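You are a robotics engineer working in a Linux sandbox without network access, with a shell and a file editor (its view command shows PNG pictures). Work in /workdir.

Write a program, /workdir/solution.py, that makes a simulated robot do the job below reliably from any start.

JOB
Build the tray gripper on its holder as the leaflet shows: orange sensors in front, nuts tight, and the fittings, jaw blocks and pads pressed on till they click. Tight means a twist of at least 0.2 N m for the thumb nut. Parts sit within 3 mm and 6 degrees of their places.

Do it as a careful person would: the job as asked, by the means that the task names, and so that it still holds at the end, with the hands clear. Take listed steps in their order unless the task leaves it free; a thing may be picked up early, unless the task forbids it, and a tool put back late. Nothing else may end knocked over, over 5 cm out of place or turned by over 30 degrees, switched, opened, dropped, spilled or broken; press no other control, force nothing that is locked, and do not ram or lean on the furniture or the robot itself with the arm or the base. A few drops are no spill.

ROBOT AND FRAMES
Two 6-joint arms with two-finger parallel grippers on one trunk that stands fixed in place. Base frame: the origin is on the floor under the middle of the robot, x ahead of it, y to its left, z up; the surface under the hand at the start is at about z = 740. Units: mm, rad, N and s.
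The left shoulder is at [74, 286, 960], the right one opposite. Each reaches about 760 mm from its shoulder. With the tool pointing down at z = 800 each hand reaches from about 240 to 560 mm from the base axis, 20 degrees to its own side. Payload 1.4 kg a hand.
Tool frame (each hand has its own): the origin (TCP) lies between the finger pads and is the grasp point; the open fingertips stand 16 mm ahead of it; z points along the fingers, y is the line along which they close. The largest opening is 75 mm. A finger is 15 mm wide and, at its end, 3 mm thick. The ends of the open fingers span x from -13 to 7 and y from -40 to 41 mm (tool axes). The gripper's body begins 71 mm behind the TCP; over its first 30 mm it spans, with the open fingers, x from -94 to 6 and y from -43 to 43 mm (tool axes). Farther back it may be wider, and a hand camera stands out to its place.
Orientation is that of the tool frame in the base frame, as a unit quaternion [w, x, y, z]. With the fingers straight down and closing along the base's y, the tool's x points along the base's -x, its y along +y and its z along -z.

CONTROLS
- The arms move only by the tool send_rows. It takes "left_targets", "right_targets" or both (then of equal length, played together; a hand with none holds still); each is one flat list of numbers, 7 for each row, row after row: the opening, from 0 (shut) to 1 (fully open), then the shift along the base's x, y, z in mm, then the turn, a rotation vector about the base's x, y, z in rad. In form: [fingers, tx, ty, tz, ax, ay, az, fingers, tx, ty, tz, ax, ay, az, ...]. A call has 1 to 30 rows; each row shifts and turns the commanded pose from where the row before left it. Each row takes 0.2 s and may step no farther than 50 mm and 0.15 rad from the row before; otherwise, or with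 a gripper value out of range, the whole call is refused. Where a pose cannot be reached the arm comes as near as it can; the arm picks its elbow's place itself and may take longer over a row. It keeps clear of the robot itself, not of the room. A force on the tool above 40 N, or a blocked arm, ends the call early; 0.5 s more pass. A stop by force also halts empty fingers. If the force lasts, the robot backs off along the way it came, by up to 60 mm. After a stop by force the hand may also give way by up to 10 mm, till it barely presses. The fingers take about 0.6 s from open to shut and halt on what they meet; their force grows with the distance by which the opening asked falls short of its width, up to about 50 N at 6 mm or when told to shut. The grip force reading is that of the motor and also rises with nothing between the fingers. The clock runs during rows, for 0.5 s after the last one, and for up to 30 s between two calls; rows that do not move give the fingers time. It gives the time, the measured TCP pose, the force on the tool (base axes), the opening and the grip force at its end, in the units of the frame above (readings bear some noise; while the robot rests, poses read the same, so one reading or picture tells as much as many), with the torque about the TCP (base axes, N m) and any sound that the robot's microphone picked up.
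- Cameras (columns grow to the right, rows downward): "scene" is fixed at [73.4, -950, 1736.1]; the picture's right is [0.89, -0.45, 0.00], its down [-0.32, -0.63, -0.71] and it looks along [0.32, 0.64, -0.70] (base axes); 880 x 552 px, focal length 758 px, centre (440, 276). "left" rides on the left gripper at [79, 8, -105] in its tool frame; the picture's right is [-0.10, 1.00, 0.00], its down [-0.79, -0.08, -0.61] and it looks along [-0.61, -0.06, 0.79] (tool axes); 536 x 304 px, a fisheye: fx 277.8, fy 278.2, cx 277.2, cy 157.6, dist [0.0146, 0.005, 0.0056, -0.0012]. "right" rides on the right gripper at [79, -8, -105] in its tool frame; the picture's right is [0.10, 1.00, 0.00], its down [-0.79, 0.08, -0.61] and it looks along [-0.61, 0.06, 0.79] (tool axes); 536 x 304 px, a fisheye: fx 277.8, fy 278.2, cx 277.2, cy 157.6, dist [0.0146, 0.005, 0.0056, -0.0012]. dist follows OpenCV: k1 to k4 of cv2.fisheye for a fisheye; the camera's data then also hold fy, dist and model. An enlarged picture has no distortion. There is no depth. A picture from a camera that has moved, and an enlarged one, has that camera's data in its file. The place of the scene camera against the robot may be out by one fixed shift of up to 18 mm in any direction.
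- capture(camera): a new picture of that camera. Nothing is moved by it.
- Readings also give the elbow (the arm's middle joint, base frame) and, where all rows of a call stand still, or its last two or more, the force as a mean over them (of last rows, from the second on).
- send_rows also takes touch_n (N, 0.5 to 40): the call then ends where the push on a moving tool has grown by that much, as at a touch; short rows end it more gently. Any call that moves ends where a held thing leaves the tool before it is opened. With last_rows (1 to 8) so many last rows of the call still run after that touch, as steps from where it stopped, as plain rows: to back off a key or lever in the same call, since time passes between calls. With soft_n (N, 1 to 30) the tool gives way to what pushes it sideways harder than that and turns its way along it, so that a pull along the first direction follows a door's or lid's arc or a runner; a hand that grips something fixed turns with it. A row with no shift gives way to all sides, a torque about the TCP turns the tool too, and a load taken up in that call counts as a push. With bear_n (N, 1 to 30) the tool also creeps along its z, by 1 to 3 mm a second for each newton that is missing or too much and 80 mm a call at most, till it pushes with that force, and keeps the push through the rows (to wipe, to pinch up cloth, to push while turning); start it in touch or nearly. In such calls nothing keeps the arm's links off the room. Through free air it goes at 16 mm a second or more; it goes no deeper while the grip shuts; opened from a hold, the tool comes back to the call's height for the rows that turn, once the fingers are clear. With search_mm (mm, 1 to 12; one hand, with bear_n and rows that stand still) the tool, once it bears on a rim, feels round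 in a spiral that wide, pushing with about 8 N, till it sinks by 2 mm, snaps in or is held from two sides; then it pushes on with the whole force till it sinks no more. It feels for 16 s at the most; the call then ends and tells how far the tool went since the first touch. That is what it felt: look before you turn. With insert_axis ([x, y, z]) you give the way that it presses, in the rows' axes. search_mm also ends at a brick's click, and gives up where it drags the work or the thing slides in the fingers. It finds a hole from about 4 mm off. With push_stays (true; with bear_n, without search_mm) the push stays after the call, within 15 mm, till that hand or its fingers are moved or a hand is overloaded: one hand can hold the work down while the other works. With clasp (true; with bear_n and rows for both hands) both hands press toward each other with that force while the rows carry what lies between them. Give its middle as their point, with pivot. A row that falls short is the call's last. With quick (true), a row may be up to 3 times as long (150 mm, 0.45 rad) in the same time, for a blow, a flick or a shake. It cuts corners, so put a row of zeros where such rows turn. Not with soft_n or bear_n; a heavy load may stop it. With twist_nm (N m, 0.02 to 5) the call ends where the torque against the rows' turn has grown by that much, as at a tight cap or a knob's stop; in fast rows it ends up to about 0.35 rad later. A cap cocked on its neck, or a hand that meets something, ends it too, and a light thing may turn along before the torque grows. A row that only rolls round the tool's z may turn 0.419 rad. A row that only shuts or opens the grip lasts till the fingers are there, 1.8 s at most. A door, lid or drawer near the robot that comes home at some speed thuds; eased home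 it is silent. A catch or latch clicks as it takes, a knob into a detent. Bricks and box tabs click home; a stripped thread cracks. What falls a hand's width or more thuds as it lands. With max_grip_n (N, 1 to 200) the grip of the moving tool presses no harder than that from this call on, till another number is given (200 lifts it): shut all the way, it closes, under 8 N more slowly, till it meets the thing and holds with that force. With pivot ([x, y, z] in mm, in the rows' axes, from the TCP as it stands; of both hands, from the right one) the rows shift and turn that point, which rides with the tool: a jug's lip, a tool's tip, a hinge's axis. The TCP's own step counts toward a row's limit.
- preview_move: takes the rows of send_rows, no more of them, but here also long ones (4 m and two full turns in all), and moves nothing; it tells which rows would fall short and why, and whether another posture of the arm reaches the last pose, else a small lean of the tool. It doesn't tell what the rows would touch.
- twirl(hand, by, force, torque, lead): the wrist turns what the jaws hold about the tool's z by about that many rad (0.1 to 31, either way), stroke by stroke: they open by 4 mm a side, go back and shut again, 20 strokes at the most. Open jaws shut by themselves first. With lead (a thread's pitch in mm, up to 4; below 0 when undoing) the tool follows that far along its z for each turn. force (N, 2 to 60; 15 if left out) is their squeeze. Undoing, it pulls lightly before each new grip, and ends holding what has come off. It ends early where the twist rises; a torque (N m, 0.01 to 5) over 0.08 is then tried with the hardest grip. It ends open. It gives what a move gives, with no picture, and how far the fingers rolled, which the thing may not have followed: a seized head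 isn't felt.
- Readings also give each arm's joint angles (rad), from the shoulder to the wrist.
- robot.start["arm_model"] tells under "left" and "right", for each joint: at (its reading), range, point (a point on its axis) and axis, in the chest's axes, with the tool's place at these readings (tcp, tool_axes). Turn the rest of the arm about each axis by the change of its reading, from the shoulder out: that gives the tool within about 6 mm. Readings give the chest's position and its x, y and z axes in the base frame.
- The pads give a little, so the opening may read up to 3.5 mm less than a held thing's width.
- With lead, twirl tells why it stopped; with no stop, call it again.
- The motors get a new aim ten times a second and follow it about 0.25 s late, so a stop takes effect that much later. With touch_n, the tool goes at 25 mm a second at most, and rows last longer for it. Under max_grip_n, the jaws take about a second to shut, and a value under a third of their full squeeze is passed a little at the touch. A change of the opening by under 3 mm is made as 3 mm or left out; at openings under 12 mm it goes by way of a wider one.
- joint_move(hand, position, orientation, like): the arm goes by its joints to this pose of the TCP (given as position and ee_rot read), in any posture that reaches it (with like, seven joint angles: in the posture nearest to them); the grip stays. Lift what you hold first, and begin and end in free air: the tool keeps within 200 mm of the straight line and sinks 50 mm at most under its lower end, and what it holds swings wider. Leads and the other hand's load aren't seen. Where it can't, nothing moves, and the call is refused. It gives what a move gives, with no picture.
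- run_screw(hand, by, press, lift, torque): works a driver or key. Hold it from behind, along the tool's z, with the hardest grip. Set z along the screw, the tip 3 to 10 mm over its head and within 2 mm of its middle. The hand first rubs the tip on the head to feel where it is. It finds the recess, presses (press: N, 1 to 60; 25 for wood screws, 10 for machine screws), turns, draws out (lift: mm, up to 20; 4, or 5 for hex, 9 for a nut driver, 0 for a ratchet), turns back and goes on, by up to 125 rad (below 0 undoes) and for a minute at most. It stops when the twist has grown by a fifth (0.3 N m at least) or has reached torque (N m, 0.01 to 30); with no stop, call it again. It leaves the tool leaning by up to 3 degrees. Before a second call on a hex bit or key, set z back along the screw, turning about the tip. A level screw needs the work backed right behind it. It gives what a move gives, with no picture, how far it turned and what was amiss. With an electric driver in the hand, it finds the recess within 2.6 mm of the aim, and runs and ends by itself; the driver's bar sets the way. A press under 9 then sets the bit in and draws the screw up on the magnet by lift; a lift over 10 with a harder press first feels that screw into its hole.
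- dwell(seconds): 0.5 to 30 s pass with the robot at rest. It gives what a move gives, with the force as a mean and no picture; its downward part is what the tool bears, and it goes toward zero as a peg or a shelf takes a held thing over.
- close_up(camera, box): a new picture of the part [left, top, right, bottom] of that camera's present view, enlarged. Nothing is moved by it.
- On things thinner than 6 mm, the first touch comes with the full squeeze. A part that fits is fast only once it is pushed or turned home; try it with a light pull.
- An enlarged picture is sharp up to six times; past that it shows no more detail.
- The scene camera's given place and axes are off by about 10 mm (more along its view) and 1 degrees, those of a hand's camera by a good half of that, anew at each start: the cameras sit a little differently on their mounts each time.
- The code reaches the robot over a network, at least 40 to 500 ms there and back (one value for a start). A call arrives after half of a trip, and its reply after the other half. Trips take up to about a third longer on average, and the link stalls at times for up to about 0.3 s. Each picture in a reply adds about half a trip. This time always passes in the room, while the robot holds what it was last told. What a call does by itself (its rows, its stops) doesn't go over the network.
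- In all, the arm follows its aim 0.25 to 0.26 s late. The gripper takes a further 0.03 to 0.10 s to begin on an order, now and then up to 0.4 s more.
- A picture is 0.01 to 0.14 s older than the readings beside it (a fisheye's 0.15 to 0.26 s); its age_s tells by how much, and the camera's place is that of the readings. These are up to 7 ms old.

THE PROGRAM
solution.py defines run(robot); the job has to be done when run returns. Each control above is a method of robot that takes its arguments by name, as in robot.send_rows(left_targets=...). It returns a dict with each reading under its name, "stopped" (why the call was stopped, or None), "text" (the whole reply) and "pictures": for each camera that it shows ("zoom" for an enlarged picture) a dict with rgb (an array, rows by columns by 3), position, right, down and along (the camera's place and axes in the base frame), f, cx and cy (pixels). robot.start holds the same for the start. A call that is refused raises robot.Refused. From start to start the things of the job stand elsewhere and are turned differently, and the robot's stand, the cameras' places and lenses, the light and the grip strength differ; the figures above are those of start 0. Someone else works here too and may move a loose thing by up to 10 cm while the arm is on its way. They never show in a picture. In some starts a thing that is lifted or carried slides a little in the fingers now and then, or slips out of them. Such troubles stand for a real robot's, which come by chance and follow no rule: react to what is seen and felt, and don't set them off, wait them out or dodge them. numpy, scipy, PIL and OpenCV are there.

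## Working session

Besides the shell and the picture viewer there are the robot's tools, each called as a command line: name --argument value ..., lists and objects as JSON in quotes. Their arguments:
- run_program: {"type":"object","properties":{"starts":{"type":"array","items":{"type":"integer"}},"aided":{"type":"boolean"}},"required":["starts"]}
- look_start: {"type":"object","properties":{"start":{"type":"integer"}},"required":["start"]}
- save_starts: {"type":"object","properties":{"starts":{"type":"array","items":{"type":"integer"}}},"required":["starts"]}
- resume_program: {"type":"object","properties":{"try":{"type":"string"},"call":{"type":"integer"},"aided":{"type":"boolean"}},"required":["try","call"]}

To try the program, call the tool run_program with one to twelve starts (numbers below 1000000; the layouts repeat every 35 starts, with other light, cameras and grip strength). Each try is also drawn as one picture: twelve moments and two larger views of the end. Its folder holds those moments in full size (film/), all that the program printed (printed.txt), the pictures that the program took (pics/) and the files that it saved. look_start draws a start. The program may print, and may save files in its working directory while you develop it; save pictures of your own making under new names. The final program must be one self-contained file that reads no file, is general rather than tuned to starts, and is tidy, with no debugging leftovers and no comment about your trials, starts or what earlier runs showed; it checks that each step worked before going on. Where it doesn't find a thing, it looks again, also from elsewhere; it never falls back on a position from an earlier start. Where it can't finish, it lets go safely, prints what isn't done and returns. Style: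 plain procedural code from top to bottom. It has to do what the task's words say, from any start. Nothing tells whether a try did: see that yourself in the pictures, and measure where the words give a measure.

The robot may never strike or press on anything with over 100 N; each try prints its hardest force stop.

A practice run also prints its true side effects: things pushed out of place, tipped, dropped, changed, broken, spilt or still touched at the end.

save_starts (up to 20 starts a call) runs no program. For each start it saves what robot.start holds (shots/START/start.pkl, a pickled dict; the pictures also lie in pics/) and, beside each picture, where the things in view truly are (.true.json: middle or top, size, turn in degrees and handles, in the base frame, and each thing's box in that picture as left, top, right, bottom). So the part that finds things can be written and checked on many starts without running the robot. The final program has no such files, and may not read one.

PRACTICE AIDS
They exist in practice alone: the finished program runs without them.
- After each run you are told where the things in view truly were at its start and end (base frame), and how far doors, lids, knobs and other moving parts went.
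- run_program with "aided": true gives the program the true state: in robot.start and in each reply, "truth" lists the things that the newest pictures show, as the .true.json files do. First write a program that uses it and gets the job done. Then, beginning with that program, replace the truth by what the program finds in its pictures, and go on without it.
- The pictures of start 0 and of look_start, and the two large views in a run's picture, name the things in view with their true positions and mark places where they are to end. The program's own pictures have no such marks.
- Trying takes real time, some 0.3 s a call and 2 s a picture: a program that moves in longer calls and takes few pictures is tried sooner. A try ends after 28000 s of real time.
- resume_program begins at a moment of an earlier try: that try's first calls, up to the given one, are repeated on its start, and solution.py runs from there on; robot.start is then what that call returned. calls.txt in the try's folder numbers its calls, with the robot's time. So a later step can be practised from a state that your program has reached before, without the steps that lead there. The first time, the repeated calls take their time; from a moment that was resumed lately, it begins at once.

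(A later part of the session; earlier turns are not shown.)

```bash
cd /workdir; cat src/50_vision.py
```

```text
# ---------------------------------------------------------------------------------- pictures

def project(pic, points):
    """The pixels of points in the camera's frame."""
    xy, z = points[..., :2], points[..., 2:]
    if "dist" not in pic:
        return xy / np.maximum(z, 1) * pic["f"] + pic["centre"]
    r = length(xy)[..., None] + 1e-9
    angle = np.arctan2(r, z)
    return xy / r * angle * np.polyval([*pic["dist"][::-1], 1], angle * angle) * pic["f"] + pic["centre"]


def rays(pic, pixels):
    """The directions, in the camera's frame, in which pixels look."""
    xy = (pixels - pic["centre"]) / pic["f"]
    if "dist" not in pic:
        return unit(np.c_[xy, np.ones(len(xy))])
    r = angle = length(xy) + 1e-9
    for _ in range(4):
        angle = r / np.polyval([*pic["dist"][::-1], 1], angle * angle)
    return np.c_[xy * (np.sin(angle) / r)[:, None], np.cos(angle)]


def lens_of(data):
    lens = {"f": np.array([data["f"], data.get("fy", data["f"])]), "centre": np.array([data["cx"], data["cy"]]) - .5,
            "size": np.array(data["rgb"].shape[1::-1])}
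    return {**lens, "dist": np.array(data["dist"])} if data.get("model") == "fisheye" else lens


def camera_frame(data):
    return square_frame(np.array([data["right"], data["down"], data["along"]]).T, data["position"])


def colour_maps(arm, rgb):
    """Which pixels have which colour, judged against the table's green."""
    logs = np.log(cv2.GaussianBlur(rgb, (0, 0), 1.) + 4)
    a, b, level = logs[..., 0] - logs[..., 1], logs[..., 2] - logs[..., 1], logs.mean(2)
    table = (np.abs(a - arm["green"][0]) < .09) & (np.abs(b - arm["green"][1]) < .09) & (level > 3.4)
    if table.mean() > .08:
        arm["green"] = np.array([np.median(values[table]) for values in (a, b, level)])
    a, b, level = a - arm["green"][0] - .24, b - arm["green"][1] - .14, level - arm["green"][2]
    dull = (np.abs(a) < .3) & (np.abs(b) < .33)
    grey = dull & (a > -.14)
    dark = dull & (level < -.55) & ((a > -.14) | (level < -1.))
    return np.stack([(np.abs(a + .24) < .1) & (np.abs(b + .14) < .14) & ~dark, grey, dark, grey & (level > -.5),
                     (b > .2) & (a < -.1) | (b > .35), (b < -.45) & (a < .45), (b < -.4) & (a > .33),
                     (a > .5) & (b > -.45)], axis=-1).astype(np.float32)


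def edge_maps(smooth):
    """How surely an edge runs through each pixel, for eight directions."""
    gx, gy = (cv2.Sobel(smooth, cv2.CV_32F, *order) / 8 for order in ((1, 0), (0, 1)))
    xx, xy, yy = ((p * q).sum(2) for p, q in ((gx, gx), (gx, gy), (gy, gy)))
    noise = float(np.sqrt(np.median((xx + yy)[::4, ::4])))
    across = [np.sqrt(np.abs(xx * c * c + xy * (2 * c * s) + yy * s * s))
              for k in range(8) for c, s in [(float(np.cos(k * np.pi / 8)), float(np.sin(k * np.pi / 8)))]]
    sure = np.stack([np.maximum(across[k] - 1.5 * across[k - 4] - noise, 0) for k in range(8)], axis=-1)
    return sure / (sure + 2), noise


def read_picture(arm, data):
    """Prepares a picture of an arm's camera, and takes over the arm's reading from it."""
    arm["read"] = camera_frame(data) @ inverse(arm["camera"]["base"])
    rgb = np.asarray(data["rgb"], np.float32)
    smooth = cv2.GaussianBlur(16 * np.sqrt(rgb + 4), (0, 0), .8)
    edges, noise = edge_maps(smooth)
    pic = {**lens_of(data), "arm": arm, "smooth": smooth, "noise": noise, "hand": hand_shape(arm["gap"]),
           "edges": [edges], "colours": [colour_maps(arm, rgb)]}
    for _ in range(5):
        pic["edges"].append(cv2.GaussianBlur(cv2.dilate(pic["edges"][-1], np.ones((3, 3)))[::2, ::2], (3, 3), .7))
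        pic["colours"].append(cv2.pyrDown(pic["colours"][-1]))
    return pic


def inside(pic, pixels, border=3):
    return ((pixels > border) & (pixels < pic["size"] - 1 - border)).all(-1)


def look_up(maps, level, pixels, channels):
    values = maps[level]
    column, row = (np.clip(pixels[..., i] / 2 ** level + .5, 0, values.shape[1 - i] - 1).astype(int) for i in (0, 1))
    return values[row, column, channels]


def hidden(eye, points, blockers, shrink=.3):
    """Which points cannot be seen from the eye."""
    hit = np.zeros(len(points), bool)
    for body, T in blockers:
        start, way = apply(inverse(T), eye), (points - eye) @ T[:3, :3]
        t = np.clip(way @ (body["middle"] - start) / (way * way).sum(1), 0, 1)
        near = np.flatnonzero(~hit & (length(start + t[:, None] * way - body["middle"]) < body["radius"] - shrink))
        for planes in body["planes"] if len(near) else ():
            rate = way[near] @ planes[:, :3].T + 1e-9
            t = -(planes[:, :3] @ start + planes[:, 3] + shrink) / rate
            enter, leave = np.where(rate < 0, t, 0).max(1), np.where(rate > 0, t, 1).min(1)
            hit[near] |= np.maximum(enter, 0) < np.minimum(leave, 1)
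    return hit


def outline(body, eye):
    """The edge points of a shape that face the eye, with their directions."""
    edges = body["edges"]
    sight = unit(eye - edges[:, :3])
    rows = [edges[np.maximum((sight * edges[:, 6:9]).sum(1), (sight * edges[:, 9:]).sum(1)) > .1, :6]]
    for foot, top, radius in ((r[:3], r[3:6], r[6]) for r in body["rods"]):
        axis, count = unit(top - foot), int(np.clip(length(top - foot) / 1.5, 3, 14))
        away = eye - foot - axis * ((eye - foot) @ axis)
        cosine = radius / length(away)
        for side in (-1, 1) if length(away) > .2 * length(eye - foot) and cosine < 1 else ():
            out = cosine * unit(away) + side * np.sqrt(1 - cosine ** 2) * np.cross(axis, unit(away))
            points = foot + radius * out + np.outer((np.arange(count) + .5) / count, top - foot)
            rows.append(np.c_[points, np.tile(axis, (count, 1))])
    rows = np.vstack(rows)
    return rows[:, :3], rows[:, 3:]


def coloured(body, up):
    """The patches of a shape that have a known colour when that direction is up."""
    patches = body["patches"].copy()
    patches[(patches[:, 6] == METAL) & (patches[:, 3:6] @ up > .9), 6] = LIGHT
    return patches[patches[:, 6] < METAL]


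def in_view(pic, body, C, blockers):
    """The edge points (with directions) and the patches of a shape, at C from the camera, that the picture shows."""
    camera = pose(pic["arm"]["camera"])
    T, eye = camera @ C, inverse(C)[:3, 3]
    points, directions = outline(body, eye)
    patches = coloured(body, T[2, :3])
    patches = patches[(unit(eye - patches[:, :3]) * patches[:, 3:6]).sum(1) > .2]
    every = np.vstack([points, patches[:, :3]])
    seen = inside(pic, project(pic, apply(C, every))) & (apply(C, every)[:, 2] > 10)
    seen[seen] = ~hidden(camera[:3, 3], apply(T, every[seen]), blockers + [(body, T)])
    if body is not pic["hand"]:
        seen[seen] = ~hidden(camera[:3, 3], apply(T, every[seen]), [(pic["hand"], pose(pic["arm"]))], -.7)
    return points[seen[:len(points)]], directions[seen[:len(points)]], patches[seen[len(points):]]


def image_edges(pic, C, points, directions):
    """The pixels of edge points, their normals, and how the pixels move with a twist of the thing."""
    pixels = project(pic, apply(C, points))
    slopes = np.stack([project(pic, apply(C, points + .01 * e)) - pixels for e in (X, Y, Z)], axis=-1) / .01
    along = unit((slopes @ directions[:, :, None])[..., 0])
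    moves = np.concatenate([slopes, np.cross(points[:, None], slopes)], axis=-1)
    return pixels, along[:, ::-1] * [-1, 1], moves


def search(pic, C, covariance, points, directions, patches):
    """The twist at which edges and colours agree best, found by a swarm that narrows step by step."""
    random = world["random"]
    keep = random.permutation(len(points))[:110]
    points, directions, patches = points[keep], directions[keep], patches[random.permutation(len(patches))[:50]]
    _, normals, moves = image_edges(pic, C, points, directions)
    stiffness, prior = np.einsum("nij,nik->jk", moves, moves) / len(points), np.linalg.inv(covariance)
    scale = np.sqrt(np.trace(stiffness @ covariance))
    turns = np.round(np.arctan2(normals[:, 1], normals[:, 0]) * 8 / np.pi).astype(int) % 8
    every, colours = np.vstack([points, patches[:, :3]]), patches[:, 6].astype(int)
    swarm = 1.4 * random.standard_normal((900, 6)) @ np.linalg.cholesky(covariance).T
    swarm[:300] *= random.random((300, 1))
    while True:
        scale *= .55
        level = int(np.clip(np.log2(scale / 1.3), 0, 5))
        pixels = project(pic, apply(C @ twist(swarm), every))
        score = look_up(pic["edges"], level, pixels[:, :len(points)], turns).mean(1) - .002 * (swarm @ prior * swarm).sum(1)
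        if len(patches):
            score += .6 * look_up(pic["colours"], max(level - 1, 0), pixels[:, len(points):], colours).sum(1) / (len(patches) + 2)
        best = swarm[np.argsort(-score)[:25]]
        if scale < 1.2:
            return best[0]
        jitter = np.linalg.cholesky(np.linalg.inv(2 * prior + stiffness / (.4 * scale) ** 2))
        swarm = np.vstack([best, best[(25 * random.random(275) ** 2).astype(int)] + random.standard_normal((275, 6)) @ jitter.T])


def edge_peaks(pic, pixels, normals, reach):
    """Where, along each normal, the picture has edges, and how strong they are."""
    steps = np.arange(-reach - 1, reach + 1.01, .5)
    profile = 0
    for aside in (-1.5, 0, 1.5):
        at = (pixels[:, None] + steps[:, None] * normals[:, None] + aside * normals[:, None, ::-1] * [1, -1]).astype(np.float32)
        profile = profile + cv2.remap(pic["smooth"], at[..., 0], at[..., 1], cv2.INTER_CUBIC, borderMode=cv2.BORDER_REPLICATE) / 3
    slope = length(profile[:, 2:] - profile[:, :-2])
    before, here, after = slope[:, :-2], slope[:, 1:-1], slope[:, 2:]
    peak = (here >= before) & (here > after) & (here > .8 + 1.5 * pic["noise"])
    return steps[2:-2] + .25 * (before - after) / np.minimum(before - 2 * here + after, -1e-6), np.where(peak, np.minimum(here, 20), 0)


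def match(pic, body, start, covariance, blockers):
    """Fits a shape to a picture, from the frame start in the camera's. None if too little of it is in view."""
    view = in_view(pic, body, start, blockers)
    if len(view[0]) < 12:
        return None
    covariance = covariance + spread(body["middle"], .1, .1)
    C = start @ twist(search(pic, start, covariance, *view))
    points, directions, patches = in_view(pic, body, C, blockers)
    if len(points) < 12:
        return None
    distance = length(apply(C, points.mean(0)))
    blur = max(.55, .12 * pic["f"][0] / distance)
    prior, rows = np.linalg.inv(4 * covariance), np.arange(len(points))
    for width in (3 * blur, 2 * blur, 1.3 * blur, blur):
        pixels, normals, moves = image_edges(pic, C, points, directions)
        offsets, strengths = edge_peaks(pic, pixels, normals, np.ceil(2.5 * width))
        J, step, so_far = np.einsum("ni,nij->nj", normals, moves), np.zeros(6), untwist(inverse(start) @ C)
        for _ in range(3):
            chosen = (strengths / (1 + ((offsets - (J @ step)[:, None]) / width) ** 2)).argmax(1)
            found, offset = strengths[rows, chosen] > 0, offsets[rows, chosen]
            weights = found / (1 + ((offset - J @ step) / width) ** 2) ** 2 / (2 * blur) ** 2
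            weight = J.T @ (J * weights[:, None])
            step = np.linalg.solve(weight + prior, J.T @ (weights * offset) - prior @ so_far)
        C = C @ twist(step)
    hits = found & (np.abs(offset - J @ step) < 1.5 * blur)
    agree = look_up(pic["colours"], 0, project(pic, apply(C, patches[:, :3])), patches[:, 6].astype(int))

    # The shape itself is not exact, which limits what one picture can tell.
    size, slack = np.sqrt(points.var(0).sum()), .06 + .25 * distance / pic["f"][0]
    sight = unit(inverse(C)[:3, 3] - points.mean(0))
    floor = spread(points.mean(0), slack, 1.5 * slack / size / DEG)
    floor[:3, :3] += np.outer(sight, sight) * (distance * slack / size) ** 2
    damping = np.linalg.inv(np.eye(6) + weight @ floor)
    weight, pull = damping @ weight, damping @ (J.T @ (weights * (offset - J @ step)))
    off = pull + weight @ untwist(inverse(start) @ C)
    surprise = off @ np.linalg.pinv(weight + weight @ covariance @ weight, 1e-9, True) @ off
    return {"C": C, "weight": (weight + weight.T) / 2, "pull": pull, "surprise": surprise, "count": len(points),
            "edges": hits.mean(), "colours": (agree.sum() + 1) / (len(agree) + 1), "scale": distance / pic["f"][0]}


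def convincing(fit, edges=.5):
    return fit is not None and fit["edges"] > edges and fit["colours"] > .6 and fit["count"] * (fit["edges"] - .3) > 5


def try_fit(pic, thing, extra=0., body=None):
    C, H = relation(thing, pic["arm"]["camera"])
    return match(pic, body or SHAPES[thing["kind"]], C, H @ world["P"] @ H.T + extra, bodies(but=[thing]))


def accept(pic, thing, fit):
    correct_relation(thing, pic["arm"]["camera"], fit["C"], fit["weight"], fit["pull"])
    thing["seen"] = world["pictures"]


def observe(pic, thing, moved_by=None):
    """Takes in what a picture shows of a thing; with moved_by (a covariance) also where it has moved that much."""
    fit, extra = try_fit(pic, thing), 0.
    if moved_by is not None and not (convincing(fit, .7) and fit["surprise"] < 16):
        other = try_fit(pic, thing, moved_by)
        if convincing(other) and (not convincing(fit) or fit["surprise"] > 16 or other["edges"] > fit["edges"] + .1):
            fit, extra = other, moved_by
    if not convincing(fit) or fit["surprise"] > 30:
        return False
    loosen(thing, extra)
    accept(pic, thing, fit)
    return True


def observe_fingers(pic):
    """The fingers in the picture tell how the camera sits on the hand."""
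    arm = pic["arm"]
    C, H = relation(arm, arm["camera"])
    fit = match(pic, pic["hand"], C, H @ world["P"] @ H.T, [])
    if not convincing(fit, .6):
        return False
    accept(pic, arm, fit)
    return True


def take_bearings(pic, but=()):
    """Takes in the things that stand firm in a picture, the largest first."""
    view, count = inverse(pose(pic["arm"]["camera"])), 0
    for thing in sorted(things(), key=lambda t: (t["kind"] not in FIXTURES, -SHAPES[t["kind"]]["radius"])):
        body = SHAPES[thing["kind"]]
        if thing["kind"] == "leaflet" or any(thing is b for b in but) or thing["on"] and thing["on"]["kind"] == "hand":
            continue
        corners = apply(view @ pose(thing), body["edges"][::4, :3])
        large = body["radius"] * pic["f"][0] / length(corners.mean(0)) > 30
        if count < 5 and large and (inside(pic, project(pic, corners)) & (corners[:, 2] > 10)).mean() > .25:
            count += observe(pic, thing)
    return count


# ---------------------------------------------------------------------------------- finding things

def table_points(pic, pixels, height=0.):
    """Where the rays of pixels meet a level at that height over the table."""
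    camera = pose(pic["arm"]["camera"])
    way = rays(pic, pixels) @ camera[:3, :3].T
    return camera[:3, 3] + way * ((TABLE + height - camera[2, 3]) / np.minimum(way[:, 2], -.05))[:, None]


def open_pixels(pic):
    """A mask of the pixels in which no known thing shows (1), and which also lie on the table nearby (2)."""
    width, height = pic["size"]
    grid = np.stack(np.meshgrid(np.arange(1.5, width, 4.), np.arange(1.5, height, 4.)), axis=-1)
    points, eye = table_points(pic, grid.reshape(-1, 2)), pose(pic["arm"]["camera"])[:3, 3]
    hands = [(hand_shape(world[h]["gap"]), pose(world[h])) for h in HANDS]
    free = ~(hidden(eye, points, bodies(), -3.) | hidden(eye, points, hands, -2.))
    free = (free * (1 + (length(points - eye) < 600))).reshape(grid.shape[:2]).astype(np.uint8)
    free = cv2.erode(cv2.resize(free, (width, height), interpolation=cv2.INTER_NEAREST), np.ones((3, 3)))
    green, top = cv2.erode((pic["colours"][0][..., GREEN] > 0).astype(np.uint8), np.ones((5, 5))), np.ones_like(free)
    if green.any():
        cv2.fillConvexPoly(top, cv2.convexHull(cv2.findNonZero(green)), 2)
    return np.minimum(free, top)


def blobs(pic, mask):
    """The connected spots of a mask, largest first: their pixels and their area on the table."""
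    count, labels, stats, centres = cv2.connectedComponentsWithStats(mask.astype(np.uint8))
    scales = length(table_points(pic, centres, 15) - pose(pic["arm"]["camera"])[:3, 3]) / pic["f"][0]
    areas = stats[:, 4] * scales ** 2
    return [(np.argwhere(labels == i)[:, ::-1].astype(float), areas[i])
            for i in np.argsort(-areas) if i and stats[i, 4] >= 6 and areas[i] > 8]


def guess(pic, kind, rest, pixels, area, free):
    """Lays a thing on a spot in many ways, and gives the frame whose colours agree best, with their share."""
    body, random = FILLED.get(kind, SHAPES[kind]), world["random"]
    base = resting(kind, rest)
    patches = coloured(body, base[2, :3])
    points, normals, colours = apply(base, patches[:, :3]), patches[:, 3:6] @ base[:3, :3].T, patches[:, 6].astype(int)
    seeds = points[(colours == KINDS[kind]["colour"]) & (normals[:, 2] > -.1)]
    count = int(np.clip(2 * area, 600, 2500))
    seeds, yaws = seeds[random.integers(len(seeds), size=count)], about(Z, random.uniform(0, 2 * np.pi, count))
    targets = table_points(pic, pixels[random.integers(len(pixels), size=count)], seeds[:, 2] - TABLE)
    places = shift(targets) @ yaws @ shift(-seeds)
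    keep = random.permutation(np.flatnonzero(normals[:, 2] > -.1))[:70]
    view = inverse(pose(pic["arm"]["camera"])) @ places
    spots = apply(view, points[keep])
    facing = (unit(spots) * (normals[keep] @ np.swapaxes(view[:, :3, :3], 1, 2))).sum(-1) < -.2
    at = project(pic, spots)
    known = (look_up([free[..., None]], 0, at, 0) > 0) & inside(pic, at)
    agree = np.where(known, look_up(pic["colours"], 0, at, colours[keep]), .5)
    share = (agree * facing).sum(1) / (facing.sum(1) + .2)
    return places[share.argmax()] @ base, share.max()


def stands_alone(pic, body, T, free):
    """The share of green round a thing's outline, as far as nothing known is there."""
    corners = project(pic, apply(inverse(pose(pic["arm"]["camera"])) @ T, body["corners"]))
    mask = np.zeros_like(free)
    cv2.fillConvexPoly(mask, cv2.convexHull(corners.round().astype(np.int32)), 1)
    around = (cv2.dilate(mask, np.ones((13, 13))) - cv2.dilate(mask, np.ones((5, 5)))) * (free > 0)
    return (pic["colours"][0][..., GREEN] * around).sum() / (around.sum() + 1e-9)


def try_place(pic, thing, T, reach):
    """Fits a thing that may rest on the table within reach of T."""
    body = FILLED.get(thing["kind"], SHAPES[thing["kind"]])
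    put(thing, None, T, np.eye(6))
    put(thing, None, T, play(thing, (60, 60, .3), (.3, .3, 12)))
    C, H = relation(thing, pic["arm"]["camera"])
    sight = unit(inverse(C)[:3, 3] - body["middle"])
    across = np.c_[np.eye(3) - np.outer(sight, sight), np.zeros((3, 3))] @ adjoint(shift(-body["middle"])) / reach
    covariance = np.linalg.inv(np.linalg.inv(H @ world["P"] @ H.T + 1e-9 * np.eye(6)) + across.T @ across)
    fit = match(pic, body, C, covariance, bodies(but=[thing]))
    thing["known"] = False
    if fit:
        level = np.c_[T[:2, :3], np.zeros((2, 3))]
        fit["pinned"] = np.linalg.eigvalsh(level @ fit["weight"] @ level.T)[0] > .1
        fit.update(T=T, merit=fit["edges"] + .5 * fit["colours"] + fit["edges"] * fit["count"] / 2000)
    return fit


def settle(pic, thing, fit):
    """Makes a fit from try_place the thing's place."""
    put(thing, None, fit["T"], np.eye(6))
    loose = thing["kind"] not in FIXTURES
    put(thing, None, fit["T"], play(thing, (60, 60, .3 if loose else .1), (.3, .3, 30) if loose else (.05, .05, 30)))
    accept(pic, thing, fit)
    attach(thing, None)
    for kind, T in KIT.get(thing["kind"], ()):
        part = next(t for t in world["things"] if t["kind"] == kind and not t["known"])
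        sigma = {"plate": ((.4, .4, .1), (1.5, .3, .3)), "pin": ((.3, .3, .5), (1.2, .7, 0))}.get(kind, ((.25, .25, .1), (.7, .7, 0)))
        put(part, thing, T, spread(KINDS[kind]["travel"] / 2 * Z, *sigma))


def identify(pic, thing, pixels, area, free):
    """The best way in which a spot can be that thing, or None."""
    kind, fits = thing["kind"], []
    body = FILLED.get(kind, SHAPES[kind])
    for rest in KINDS[kind]["rests"]:
        T, share = guess(pic, kind, rest, pixels, area, free)
        centre = apply(T, body["middle"] * (kind not in FIXTURES))
        upright_round = KINDS[kind].get("sides", 1) > 2 and abs(rest[2, 2]) > .9
        for yaw in (0, 90) if kind == "stand" else (0,) if upright_round or kind in ("leaflet", "block") else (0, 180):
            if share > .65:
                fits.append(try_place(pic, thing, shift(centre) @ about(Z, yaw * DEG) @ shift(-centre) @ T, 2 + .06 * body["radius"]))
    camera = pose(pic["arm"]["camera"])
    fits = [fit for fit in fits if convincing(fit, .55) and fit["colours"] > .7 and fit["pinned"]
            and (kind in FIXTURES or stands_alone(pic, body, camera @ fit["C"], free) > .6)]
    return max(fits, key=lambda fit: fit["merit"], default=None)


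SPOT_AREAS = {"holder": (200, 3e3), "rack": (20, 2e3), "block": (30, 600), "leaflet": (5e3, 1e6), "stand": (3e3, 4e4),
              "head": (1200, 3e4), "adapter": (2500, 3e4), "jaw": (700, 2e4), "nut": (200, 3e3), "pad": (400, 1.5e4),
              "buffer": (100, 1e3), "sensor": (60, 800), "fitting": (25, 400), "pin": (70, 600), "plate": (1500, 2e4),
              "dowel": (8, 400)}


def recognise(pic, kinds):
    """Looks in a picture for the things of these kinds whose place is not known. Gives the open pixels that are left."""
    free = open_pixels(pic)
    for kind in kinds:
        colour = pic["colours"][0][..., KINDS[kind]["colour"]] > 0
        tried = np.zeros(free.shape, bool)
        while thing := next((t for t in world["things"] if t["kind"] == kind and not t["known"]), None):
            low, high = SPOT_AREAS[kind]
            spot = next(((p, a) for p, a in blobs(pic, colour & ~tried & (free > (kind != "leaflet"))) if low < a < high), None)
            if spot is None:
                break
            fit = identify(pic, thing, *spot, free)
            if fit:
                settle(pic, thing, fit)
                free = open_pixels(pic)
            else:
                tried[tuple(spot[0].astype(int).T[::-1])] = True
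    return free
```

```bash
cd /workdir; cat src/60_plan.py; cat dev/tv.py dev/tp.py dev/mont.py
```

```text
# ---------------------------------------------------------------------------------- keeping clear

def finger_at(z, column):
    return np.interp(z, FINGER[::-1, 0], FINGER[::-1, column])


def hand_balls(hand):
    """Balls that fill a gripper: x, y, z, radius, and the side to which they move as it opens."""
    balls = [(x, y, -76, 15, 0) for x in (-85, -59, -32, -6) for y in (-33, -11, 11, 33)]
    balls += [(-44, 0, -110, 33, 0), (-44, 0, -140, 33, 0), (89, 8 if hand == "left" else -8, -119, 16, 0)]
    balls += [(x, 0, -119, 10, 0) for x in (0, 22, 44, 66)]
    for z in (14.8, 11.5, 7.5, 2.5, -3, -10, -18, -27, -37, -50):
        r, back = finger_at(z, 2) / 2, finger_at(z, 1)
        for x in np.linspace(back + r, 6 - r, int((6 - back - 2 * r) / (2.5 + 1.5 * r)) + 2):
            balls += [(x, side * r, z, r, side) for side in (-1, 1)]
    return np.array(balls, float)


BALLS = {hand: hand_balls(hand) for hand in HANDS}


def balls_at(hand, T, gap):
    """The centres and radii of a gripper's balls; the farther from the tips, the more room they are given."""
    balls = BALLS[hand]
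    centres = balls[:, :3] + np.multiply.outer(np.multiply.outer(gap, balls[:, 4] / 2), Y)
    return apply(T, centres), balls[:, 3] + .03 * length(balls[:, :3] - 16 * Z).clip(10, 120) - .3


def arm_balls(hand, q):
    joints = skeleton(hand, q)[1]
    elbow, cuff, wrist = (joints[..., i, None, :] for i in (2, 3, 4))
    return np.concatenate([elbow + (cuff - elbow) * np.linspace(0, 1, 6)[:, None], wrist], axis=-2), np.r_[np.full(6, 50.), 46.]


def distance_to(body, points):
    """A lower bound for how far points, in a shape's frame, are from it."""
    best = np.inf
    for planes, (low, high) in zip(body["planes"], body["boxes"]):
        boxed = length(np.maximum(0, np.maximum(low - points, points - high)))
        depth = depth_outside(planes, points)
        best = np.minimum(best, np.where(boxed > 0, np.maximum(depth, boxed), depth))
    return best


def clearance(centres, radii, obstacles, enough):
    """For each set of balls, how far it keeps from the table and the obstacles, up to enough."""
    points, radii = centres.reshape(-1, 3), np.broadcast_to(radii, centres.shape[:-1]).ravel()
    room = np.minimum(points[:, 2] - radii - TABLE, enough)
    x, y, floor, reach = points[:, 0].copy(), points[:, 1].copy(), points[:, 2] - radii - enough, radii + enough
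    for body, T in obstacles:
        corners = apply(T, body["corners"])
        low, high = corners.min(0), corners.max(0)
        near = np.flatnonzero((floor < high[2]) & (np.abs(y - (low[1] + high[1]) / 2) < reach + (high[1] - low[1]) / 2))
        near = near[np.abs(x[near] - (low[0] + high[0]) / 2) < reach[near] + (high[0] - low[0]) / 2]
        if len(near):
            room[near] = np.minimum(room[near], distance_to(body, apply(inverse(T), points[near])) - radii[near])
    return room.reshape(centres.shape[:-1]).min(-1)


def robot_clearance(hand, T, gap, obstacles, enough, load=None):
    """How far an arm with its tool at the frames T keeps from the obstacles; load: points that ride on the tool."""
    sets = [balls_at(hand, T, gap), arm_balls(hand, joints_for(hand, T)[0])]
    sets += [] if load is None else [(apply(T, load), np.zeros(len(load)))]
    return clearance(np.concatenate([s[0] for s in sets], axis=-2), np.concatenate([s[1] for s in sets]), obstacles, enough)


def bias_of(arm, read=None):
    """By how much an arm's joints truly stand off their readings."""
    read = arm["read"] if read is None else read
    return joints_for(arm["name"], locate_hand(arm, read)[0])[0] - joints_for(arm["name"], read)[0]


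def load_points(arm):
    if arm["holds"] is None:
        return None
    body = SHAPES[arm["holds"]["kind"]]
    return apply(relation(arm["holds"], arm)[0], np.vstack([body["corners"][::3], body["edges"][::4, :3]]))


def find_path(arm, goal, gap):
    """Joint values that lead an arm's tool to the frame goal and keep clear, or None."""
    hand, bias, load = arm["name"], bias_of(arm), load_points(arm)
    obstacles, ends = bodies(but=[arm["holds"]]), np.array([pose(arm), goal])
    inward = unit((BASE[hand] - ends[:, :3, 3]) * [1, 1, 0])
    stops = np.array([shift(up * Z + back * way) @ T for T, way in zip(ends, inward) for up in (0, 40, 90, 160) for back in (0, 70, 150)])
    q, margin = joints_for(hand, stops, bias)
    q_ends = q[[0, len(q) // 2]]
    high = [np.r_[e[0], upper, 1.4, wrist, e[4] / 2, e[5]] for e in q_ends for upper, wrist in ((0, 1.1), (.25, .5))]
    q = np.vstack([q_ends, np.delete(q, [0, len(q) // 2], 0)[np.delete(margin, [0, len(q) // 2]) > 0], high])
    tips = skeleton(hand, q)[0][:, :3, 3]
    tight = robot_clearance(hand, ends, gap, obstacles, 14, load) - 1
    costs = np.maximum(length(tips[:, None] - tips) / 300, np.abs(q[:, None] - q).max(-1) * .9) + .15
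    checked = set()
    while True:
        best, before = costs[0].copy(), np.zeros(len(q), int)
        for _ in range(4):
            through = best[:, None] + costs
            before = np.where(through.min(0) < best - 1e-9, through.argmin(0), before)
            best = np.minimum(best, through.min(0))
        if not np.isfinite(best[1]):
            return None
        route = [1]
        while route[-1]:
            route.append(before[route[-1]])
        legs = [leg for leg in zip(route, route[1:]) if leg not in checked]
        if not legs:
            return q[route[::-1]]
        for i, j in legs:
            T = skeleton(hand, np.linspace(q[i], q[j], int(costs[i, j] * 30) + 2))[0]
            needed = np.minimum(13, (tight + .2 * length(T[:, None, :3, 3] - tips[:2])).min(1))
            if (robot_clearance(hand, T, gap, obstacles, 14, load) < needed).any():
                costs[i, j] = costs[j, i] = np.inf
            checked |= {(i, j), (j, i)}


# ---------------------------------------------------------------------------------- choosing grips

BACK_OFF = 42.  # how far the open hand backs off a part along the fingers


def grips_of(kind):
    """The ways to hold a part: tool frames in the part's frame, the widths and the costs."""
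    if kind in world["grips"]:
        return world["grips"][kind]
    body, facts, found = SHAPES[kind], KINDS[kind], []
    for point, axis, width, halves, cost in facts["pinches"]:
        grid = np.meshgrid(*(np.linspace(-h, h, int(2 * h) + 1) for h in halves))
        pinched = np.stack(grid, axis=-1).reshape(-1, 3) + point
        for y in (axis,) if facts["sides"] > 2 else (axis, -axis):
            z = X if axis[2] else -Z
            for R in turn(np.outer(np.arange(40) * 9 * DEG, y)) @ np.c_[np.cross(y, z), y, z]:
                for depth in (2, 8, 12.5, 16.5):
                    T = frame(R, point - depth * R[:, 2])
                    u, _, w = apply(inverse(T), pinched).T
                    touching = pinched[(u < 5.6) & (u > finger_at(w, 1) + .4) & (w < 15.6) & (w > -16)]
                    hold = np.sqrt(12 * touching.var(0).sum()) if len(touching) > 2 else 0
                    if hold > 3:
                        lever = length((touching.mean(0) - body["middle"]) * (1 - np.abs(axis)))
                        found.append((T, width, cost + (14 + 4 * facts["mass"] * lever) / hold))
    frames, widths, costs = (np.array(column) for column in zip(*found))
    centres, _ = balls_at("left", frames, widths + 1.5)
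    radii = BALLS["left"][:, 3] + 5 * (BALLS["left"][:, 4] == 0)
    fine = (distance_to(body, centres) - radii).min(1) > 0
    world["grips"][kind] = {"frames": frames[fine], "widths": widths[fine], "costs": costs[fine]}
    return world["grips"][kind]


def opening_for(width):
    return np.minimum(width + 10., 75.)


def spins_of(kind, seated=False):
    sides = ROUND if seated and kind == "nut" else KINDS[kind]["sides"]
    return about(Z, np.arange(sides) * 2 * np.pi / sides)


def posture_costs(hand, tools, way_out, bias):
    """What it costs to work with the tool at these frames, apart from obstacles; infinite out of reach."""
    margin = joints_for(hand, tools, bias)[1]
    near = margin > 0
    for T in (tools[near] @ shift(-BACK_OFF * Z), shift(way_out) @ tools[near]):
        margin[near] = np.minimum(margin[near], joints_for(hand, T, bias)[1] + .02)
    view = np.arcsin(tools[..., 2, :3] @ unit(np.array([79., 0., -105.])))
    costs = ((view - 46 * DEG) / (30 * DEG)) ** 2 + 2 * tools[..., 2, 1] ** 2 + .1 / (np.maximum(margin, 0) + .03)
    return np.where(margin > .025, costs, np.inf)


def station_costs(thing, T, way_out, seated=False):
    """The cost of taking or leaving a part at the frame T, by arm, grip and spin of the part."""
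    grips, obstacles = grips_of(thing["kind"]), bodies(but=[thing])
    tools = T @ spins_of(thing["kind"], seated) @ grips["frames"][:, None]
    gaps = np.broadcast_to(opening_for(grips["widths"])[:, None], tools.shape[:2])
    costs = []
    for hand in HANDS:
        cost = posture_costs(hand, tools, way_out, bias_of(world[hand]))
        for place, needed in ((lambda U: U, 1.), (lambda U: U @ shift(-BACK_OFF * Z), 4.), (lambda U: shift(way_out) @ U, 2.),
                              (lambda U: U @ shift(-.4 * BACK_OFF * Z), 1.5)):
            near = np.isfinite(cost)
            if near.any():
                room = robot_clearance(hand, place(tools[near]), gaps[near], obstacles, 8) - needed
                cost[near] += np.where(room > 0, .5 / (np.abs(room) + .3), np.inf)
        costs.append(cost)
    return np.array(costs)


def way_out_of(thing):
    """The shift that frees a part from where it is."""
    if thing["on"] is None:
        return 30 * Z
    return pose(thing)[:3, 2] * (KINDS[thing["kind"]]["travel"] + 12)


def free_spots(thing):
    """Open places on the table, spread over its near part."""
    grid = np.stack(np.meshgrid(np.arange(290, 561, 18.), np.arange(-396, 397, 18.), [TABLE + 5]), axis=-1).reshape(-1, 3)
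    room = np.min([distance_to(body, apply(inverse(T), grid)) for body, T in bodies(but=[thing])], axis=0)
    room = np.minimum(room - SHAPES[thing["kind"]]["radius"], 70)
    cells = (grid[:, 0] > 420) * 100 + np.round(grid[:, 1] / 150)
    best = [np.flatnonzero(cells == c)[room[cells == c].argmax()] for c in np.unique(cells)]
    return [grid[i, :2] for i in best if room[i] > 14]


def layovers(thing):
    """Frames in which a part may be set down on its way, with rough costs by arm and grip."""
    kind, grips, spots = thing["kind"], grips_of(thing["kind"]), free_spots(thing)
    frames, costs = [], []
    for rest, price in KINDS[kind]["layovers"]:
        upright_round = KINDS[kind]["sides"] > 2 and abs(rest[2, 2]) > .9
        places = np.array([resting(kind, about(Z, yaw * DEG) @ rest, *spot) for spot in spots
                           for yaw in range(0, 1 if upright_round else 360, 20)])
        tools = spins_of(kind)[:None if KINDS[kind]["sides"] > 2 else 1] @ grips["frames"][:, None]
        gaps = np.broadcast_to(opening_for(grips["widths"])[:, None], tools.shape[:2])
        room = clearance(*balls_at("left", places[0] @ tools, gaps), [], 8) - 1
        cost = np.full((len(places), 2) + room.shape, np.inf, np.float32)
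        for i, hand in enumerate(HANDS):
            postures = posture_costs(hand, places[:, None] @ tools[room > 0], 30 * Z, bias_of(world[hand]))
            cost[:, i][:, room > 0] = postures + .5 / (room[room > 0] + .3) + price / 2
        frames.append(places)
        costs.append(cost.min(-1))
    return np.concatenate(frames), np.concatenate(costs), np.repeat([p for _, p in KINDS[kind]["layovers"]], [len(f) for f in frames])


def plan(thing, seat, at_seat, shunned):
    """The next leg of a part's way to its seat: cost, arm, grip, where it goes and whether that is the seat."""
    kind, grips, leg = thing["kind"], grips_of(thing["kind"]), 5.
    start = station_costs(thing, pose(thing), way_out_of(thing))
    taking = start.min(-1) + grips["costs"] + shunned
    onward, stop = at_seat.min(-1), np.full(taking.shape, -1)
    exact = {}
    if (taking + onward).min() > taking.min() + onward.min() + leg + 2:
        frames, rough, prices = layovers(thing)
        for _ in range(14):
            onward, stop, routes = at_seat.min(-1), np.full(taking.shape, -1), []
            for _ in range(3):
                leaving = (rough + (onward + grips["costs"])).reshape(len(frames), -1)
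                routes.append((stop, leaving.argmin(1)))
                through = rough + (leaving.min(1) + leg)[:, None, None]
                stop = np.where(through.min(0) < onward, through.argmin(0), stop)
                onward = np.minimum(onward, through.min(0))
            unsure, i = [], stop.flat[(taking + onward).argmin()]
            for earlier, choices in routes[::-1]:
                if i >= 0:
                    unsure += [i] * (i not in exact)
                    i = earlier.flat[choices[i]]
            for i in unsure:
                exact[i] = station_costs(thing, frames[i], 30 * Z)
                rough[i] = exact[i].min(-1) + prices[i] / 2
            if not unsure:
                break
        onward[(stop >= 0) & ~np.isin(stop, list(exact))] = np.inf
    h, g = np.unravel_index((taking + onward).argmin(), taking.shape)
    if not np.isfinite(taking[h, g] + onward[h, g]):
        return None
    i, spin = stop[h, g], spins_of(kind)[start[h, g].argmin()]
    target = seat @ spins_of(kind, True)[at_seat[h, g].argmin()] if i < 0 else frames[i] @ spins_of(kind)[exact[i][h, g].argmin()]
    return {"cost": taking[h, g] + onward[h, g], "arm": world[HANDS[h]], "choice": (h, g), "spin": spin, "grip": grips["frames"][g],
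            "width": grips["widths"][g], "target": target, "final": i < 0}


# offline test: start pictures
import sys,time,pickle,json,types
import sol
from sol import *
from mont import mont
NAMES={'adapter plate':'adapter','gripper head':'head','dowel pin':'dowel','finger plate':'plate','lock pin':'pin','tray sensor':'sensor','rubber buffer':'buffer','thumb nut':'nut','air fitting':'fitting','jaw block':'jaw','finger pad':'pad'}
def overlay(pic,rgb,k=1,free=None):
    im=cv2.resize(cv2.convertScaleAbs(rgb[...,::-1].copy(),alpha=1.3),None,fx=k,fy=k,interpolation=cv2.INTER_CUBIC)
    if free is not None: im[cv2.resize(free,None,fx=k,fy=k,interpolation=0)==0,0]+=40
    for t in things()+[pic['arm']]:
        body=pic['hand'] if t['kind']=='hand' else SHAPES[t['kind']]
        C=relation(t,pic['arm']['camera'])[0];p,d,_=in_view(pic,body,C,bodies(but=[t]))
        col=(0,0,255) if t.get('seen')==world['pictures'] else (0,255,255)
        for a in project(pic,apply(C,p)): cv2.circle(im,tuple(int(v) for v in ((a+.5)*k-.5)*16),10,col,-1,cv2.LINE_AA,4)
    return im
if __name__=='__main__':
    ims=[]
    for s in eval(sys.argv[1]):
        st=pickle.load(open(f'/workdir/shots/{s}/start.pkl','rb'));begin(types.SimpleNamespace(start=st));t0=time.time()
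        for h in HANDS:
            world['pictures']+=1
            pic=read_picture(world[h],st['pictures'][h]);ok=observe_fingers(pic);take_bearings(pic)
            free=recognise(pic,FIXTURES+('head','adapter','jaw','nut','pad'));ims.append(overlay(pic,st['pictures'][h]['rgb'],1.25,free))
            print(s,h,ok,np.round(world['x'][world[h]['camera']['at']][:3],1),end=' ')
        print(round(time.time()-t0,1),[(t['kind'],*np.round(pose(t)[:2,3]).astype(int).tolist(),round(np.arctan2(pose(t)[1,0],pose(t)[0,0])/DEG)) for t in things() if t['on'] is None])
    mont(ims,3,670,'/workdir/tmp/a.png')
# offline test of the planner on the saved layouts
import sys,time,pickle,json,types
from sol import *
from tv import NAMES
def layout(s):
    st=pickle.load(open(f'/workdir/shots/{s}/start.pkl','rb'));begin(types.SimpleNamespace(start=st));T={}
    for c in('scene','left','right'):
        for t in json.load(open(f'/workdir/shots/{s}/pics/000_{c}.true.json'))['things']: T[(NAMES[t['name']],tuple(t['centre']))]=t
    S=np.min([k[1] for k in T if k[0]=='sensor'],0)[:2];rnd=np.random.default_rng(s)
    def add(kind,on,F): put(next(t for t in world['things'] if t['kind']==kind and not t['known']),on,F,np.eye(6)*1e-6)
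    for k,d in dict(holder=(130,304),rack=(24,24),stand=(189,89),block=(134,-46),leaflet=(370,190)).items():
        add(k,None,shift((*(S+d),740)))
        for kk,F in KIT.get(k,()): add(kk,things(k)[0],F)
    for (k,c),t in T.items():
        if k in('sensor','fitting','plate','pin'): continue
        R=np.eye(4) if t['tilt']<45 else about(X,np.pi/2) if k=='jaw' else about(Y,np.pi/2)
        add(k,None,resting(k,about(Z,(t['yaw']+90)*DEG)@R,*c[:2]))
    for t in world['things']:
        while not t['known']:
            k=t['kind'];o=things(k)[0];p=middle(o)+np.r_[rnd.uniform(-130,130,2),0]
            if p[0]>240 and p[0]<680 and min(distance_to(b,apply(inverse(F),p)[None])[0] for b,F in bodies())>SHAPES[k]['radius']+10:
                add(k,None,resting(k,about(Z,rnd.uniform(0,6.3))@(about(X,np.pi/2) if k=='jaw' and rnd.random()<.5 else np.eye(4)),*p[:2]))
    for h in HANDS: world['x'][world[h]['at']]=0; world[h]['read']=skeleton(h,PARKED[h])[0]
def desc(T): return f"t{np.degrees(np.arccos(np.clip(-T[2,2],-1,1)))*(1 if T[2,0]<=0.01 else -1):.0f}s{np.degrees(np.arcsin(np.clip(abs(T[2,1]),0,1))):.0f}"
if __name__=='__main__':
  for s in eval(sys.argv[1]):
    layout(s);t0=time.time();H=things('holder')[0];out=[];legs=0
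    for kind,seat in STEPS:
        goal=pose(H)@seat;cands=[t for t in things(kind) if not t['done']]
        at=station_costs(cands[0],goal,goal[:3,2]*(KINDS[kind]['travel']+12),True);txt=''
        for n in range(5):
            ps=[(plan(t,goal,at,0),t) for t in cands];ps=[p for p in ps if p[0]]
            if not ps: txt+=' NONE';t=cands[0];break
            p,t=min(ps,key=lambda p:p[0]['cost']);cands=[t];legs+=1;arm=p['arm']
            A=pose(t)@p['spin']@p['grip'];B=p['target']@p['grip']
            txt+=f" {arm['name'][0]}[{p['cost']:.0f} w{p['width']:.0f} {desc(A)}>{desc(B)}]"
            if 'path' in sys.argv:
                if find_path(arm,A@shift(-BACK_OFF*Z),opening_for(p['width'])) is None: txt+='NOPATH1'
                arm['read']=shift(way_out_of(t))@A;put(t,arm,inverse(p['grip']),np.eye(6)*1e-6);arm['holds']=t
                if find_path(arm,shift(goal[:3,2]*(KINDS[kind]['travel']+12) if p['final'] else 30*Z)@B,p['width']) is None: txt+='NOPATH2'
                arm['holds']=None;arm['read']=B@shift(-BACK_OFF*Z)
            put(t,None,p['target'],np.eye(6)*1e-6)
            if p['final']: break
        put(t,H,seat,np.eye(6)*1e-6);t['done']=True;out.append(kind+txt)
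    print(s,pose(H)[:2,3],f'{time.time()-t0:.0f}s legs {legs}:',' | '.join(out),flush=True)
import sys,cv2,glob,numpy as np
def mont(ims,cols,size,out,labels=None):
    T=[]
    for i,m in enumerate(ims):
        k=size/max(m.shape[:2]); m=cv2.resize(m,None,fx=k,fy=k,interpolation=cv2.INTER_AREA if k<1 else cv2.INTER_CUBIC)
        cv2.putText(m,str(labels[i] if labels else i),(3,16),0,.55,(0,255,255),1,cv2.LINE_AA); T.append(m)
    h=max(m.shape[0] for m in T); T=[cv2.copyMakeBorder(m,0,h-m.shape[0],0,size-m.shape[1],0) for m in T]
    T+=[T[0]*0]*(-len(T)%cols)
    cv2.imwrite(out,np.vstack([np.hstack(T[i:i+cols]) for i in range(0,len(T),cols)]))
if __name__=='__main__':
    fs=sorted(glob.glob(sys.argv[1]+'/pics/*zoom.png')); idx=list(eval(sys.argv[2])) if sys.argv[2]!='all' else list(range(len(fs)))
    print(len(fs)); mont([cv2.imread(fs[i]) for i in idx],int(sys.argv[3]),int(sys.argv[4]),'tmp/a.png',idx)
```

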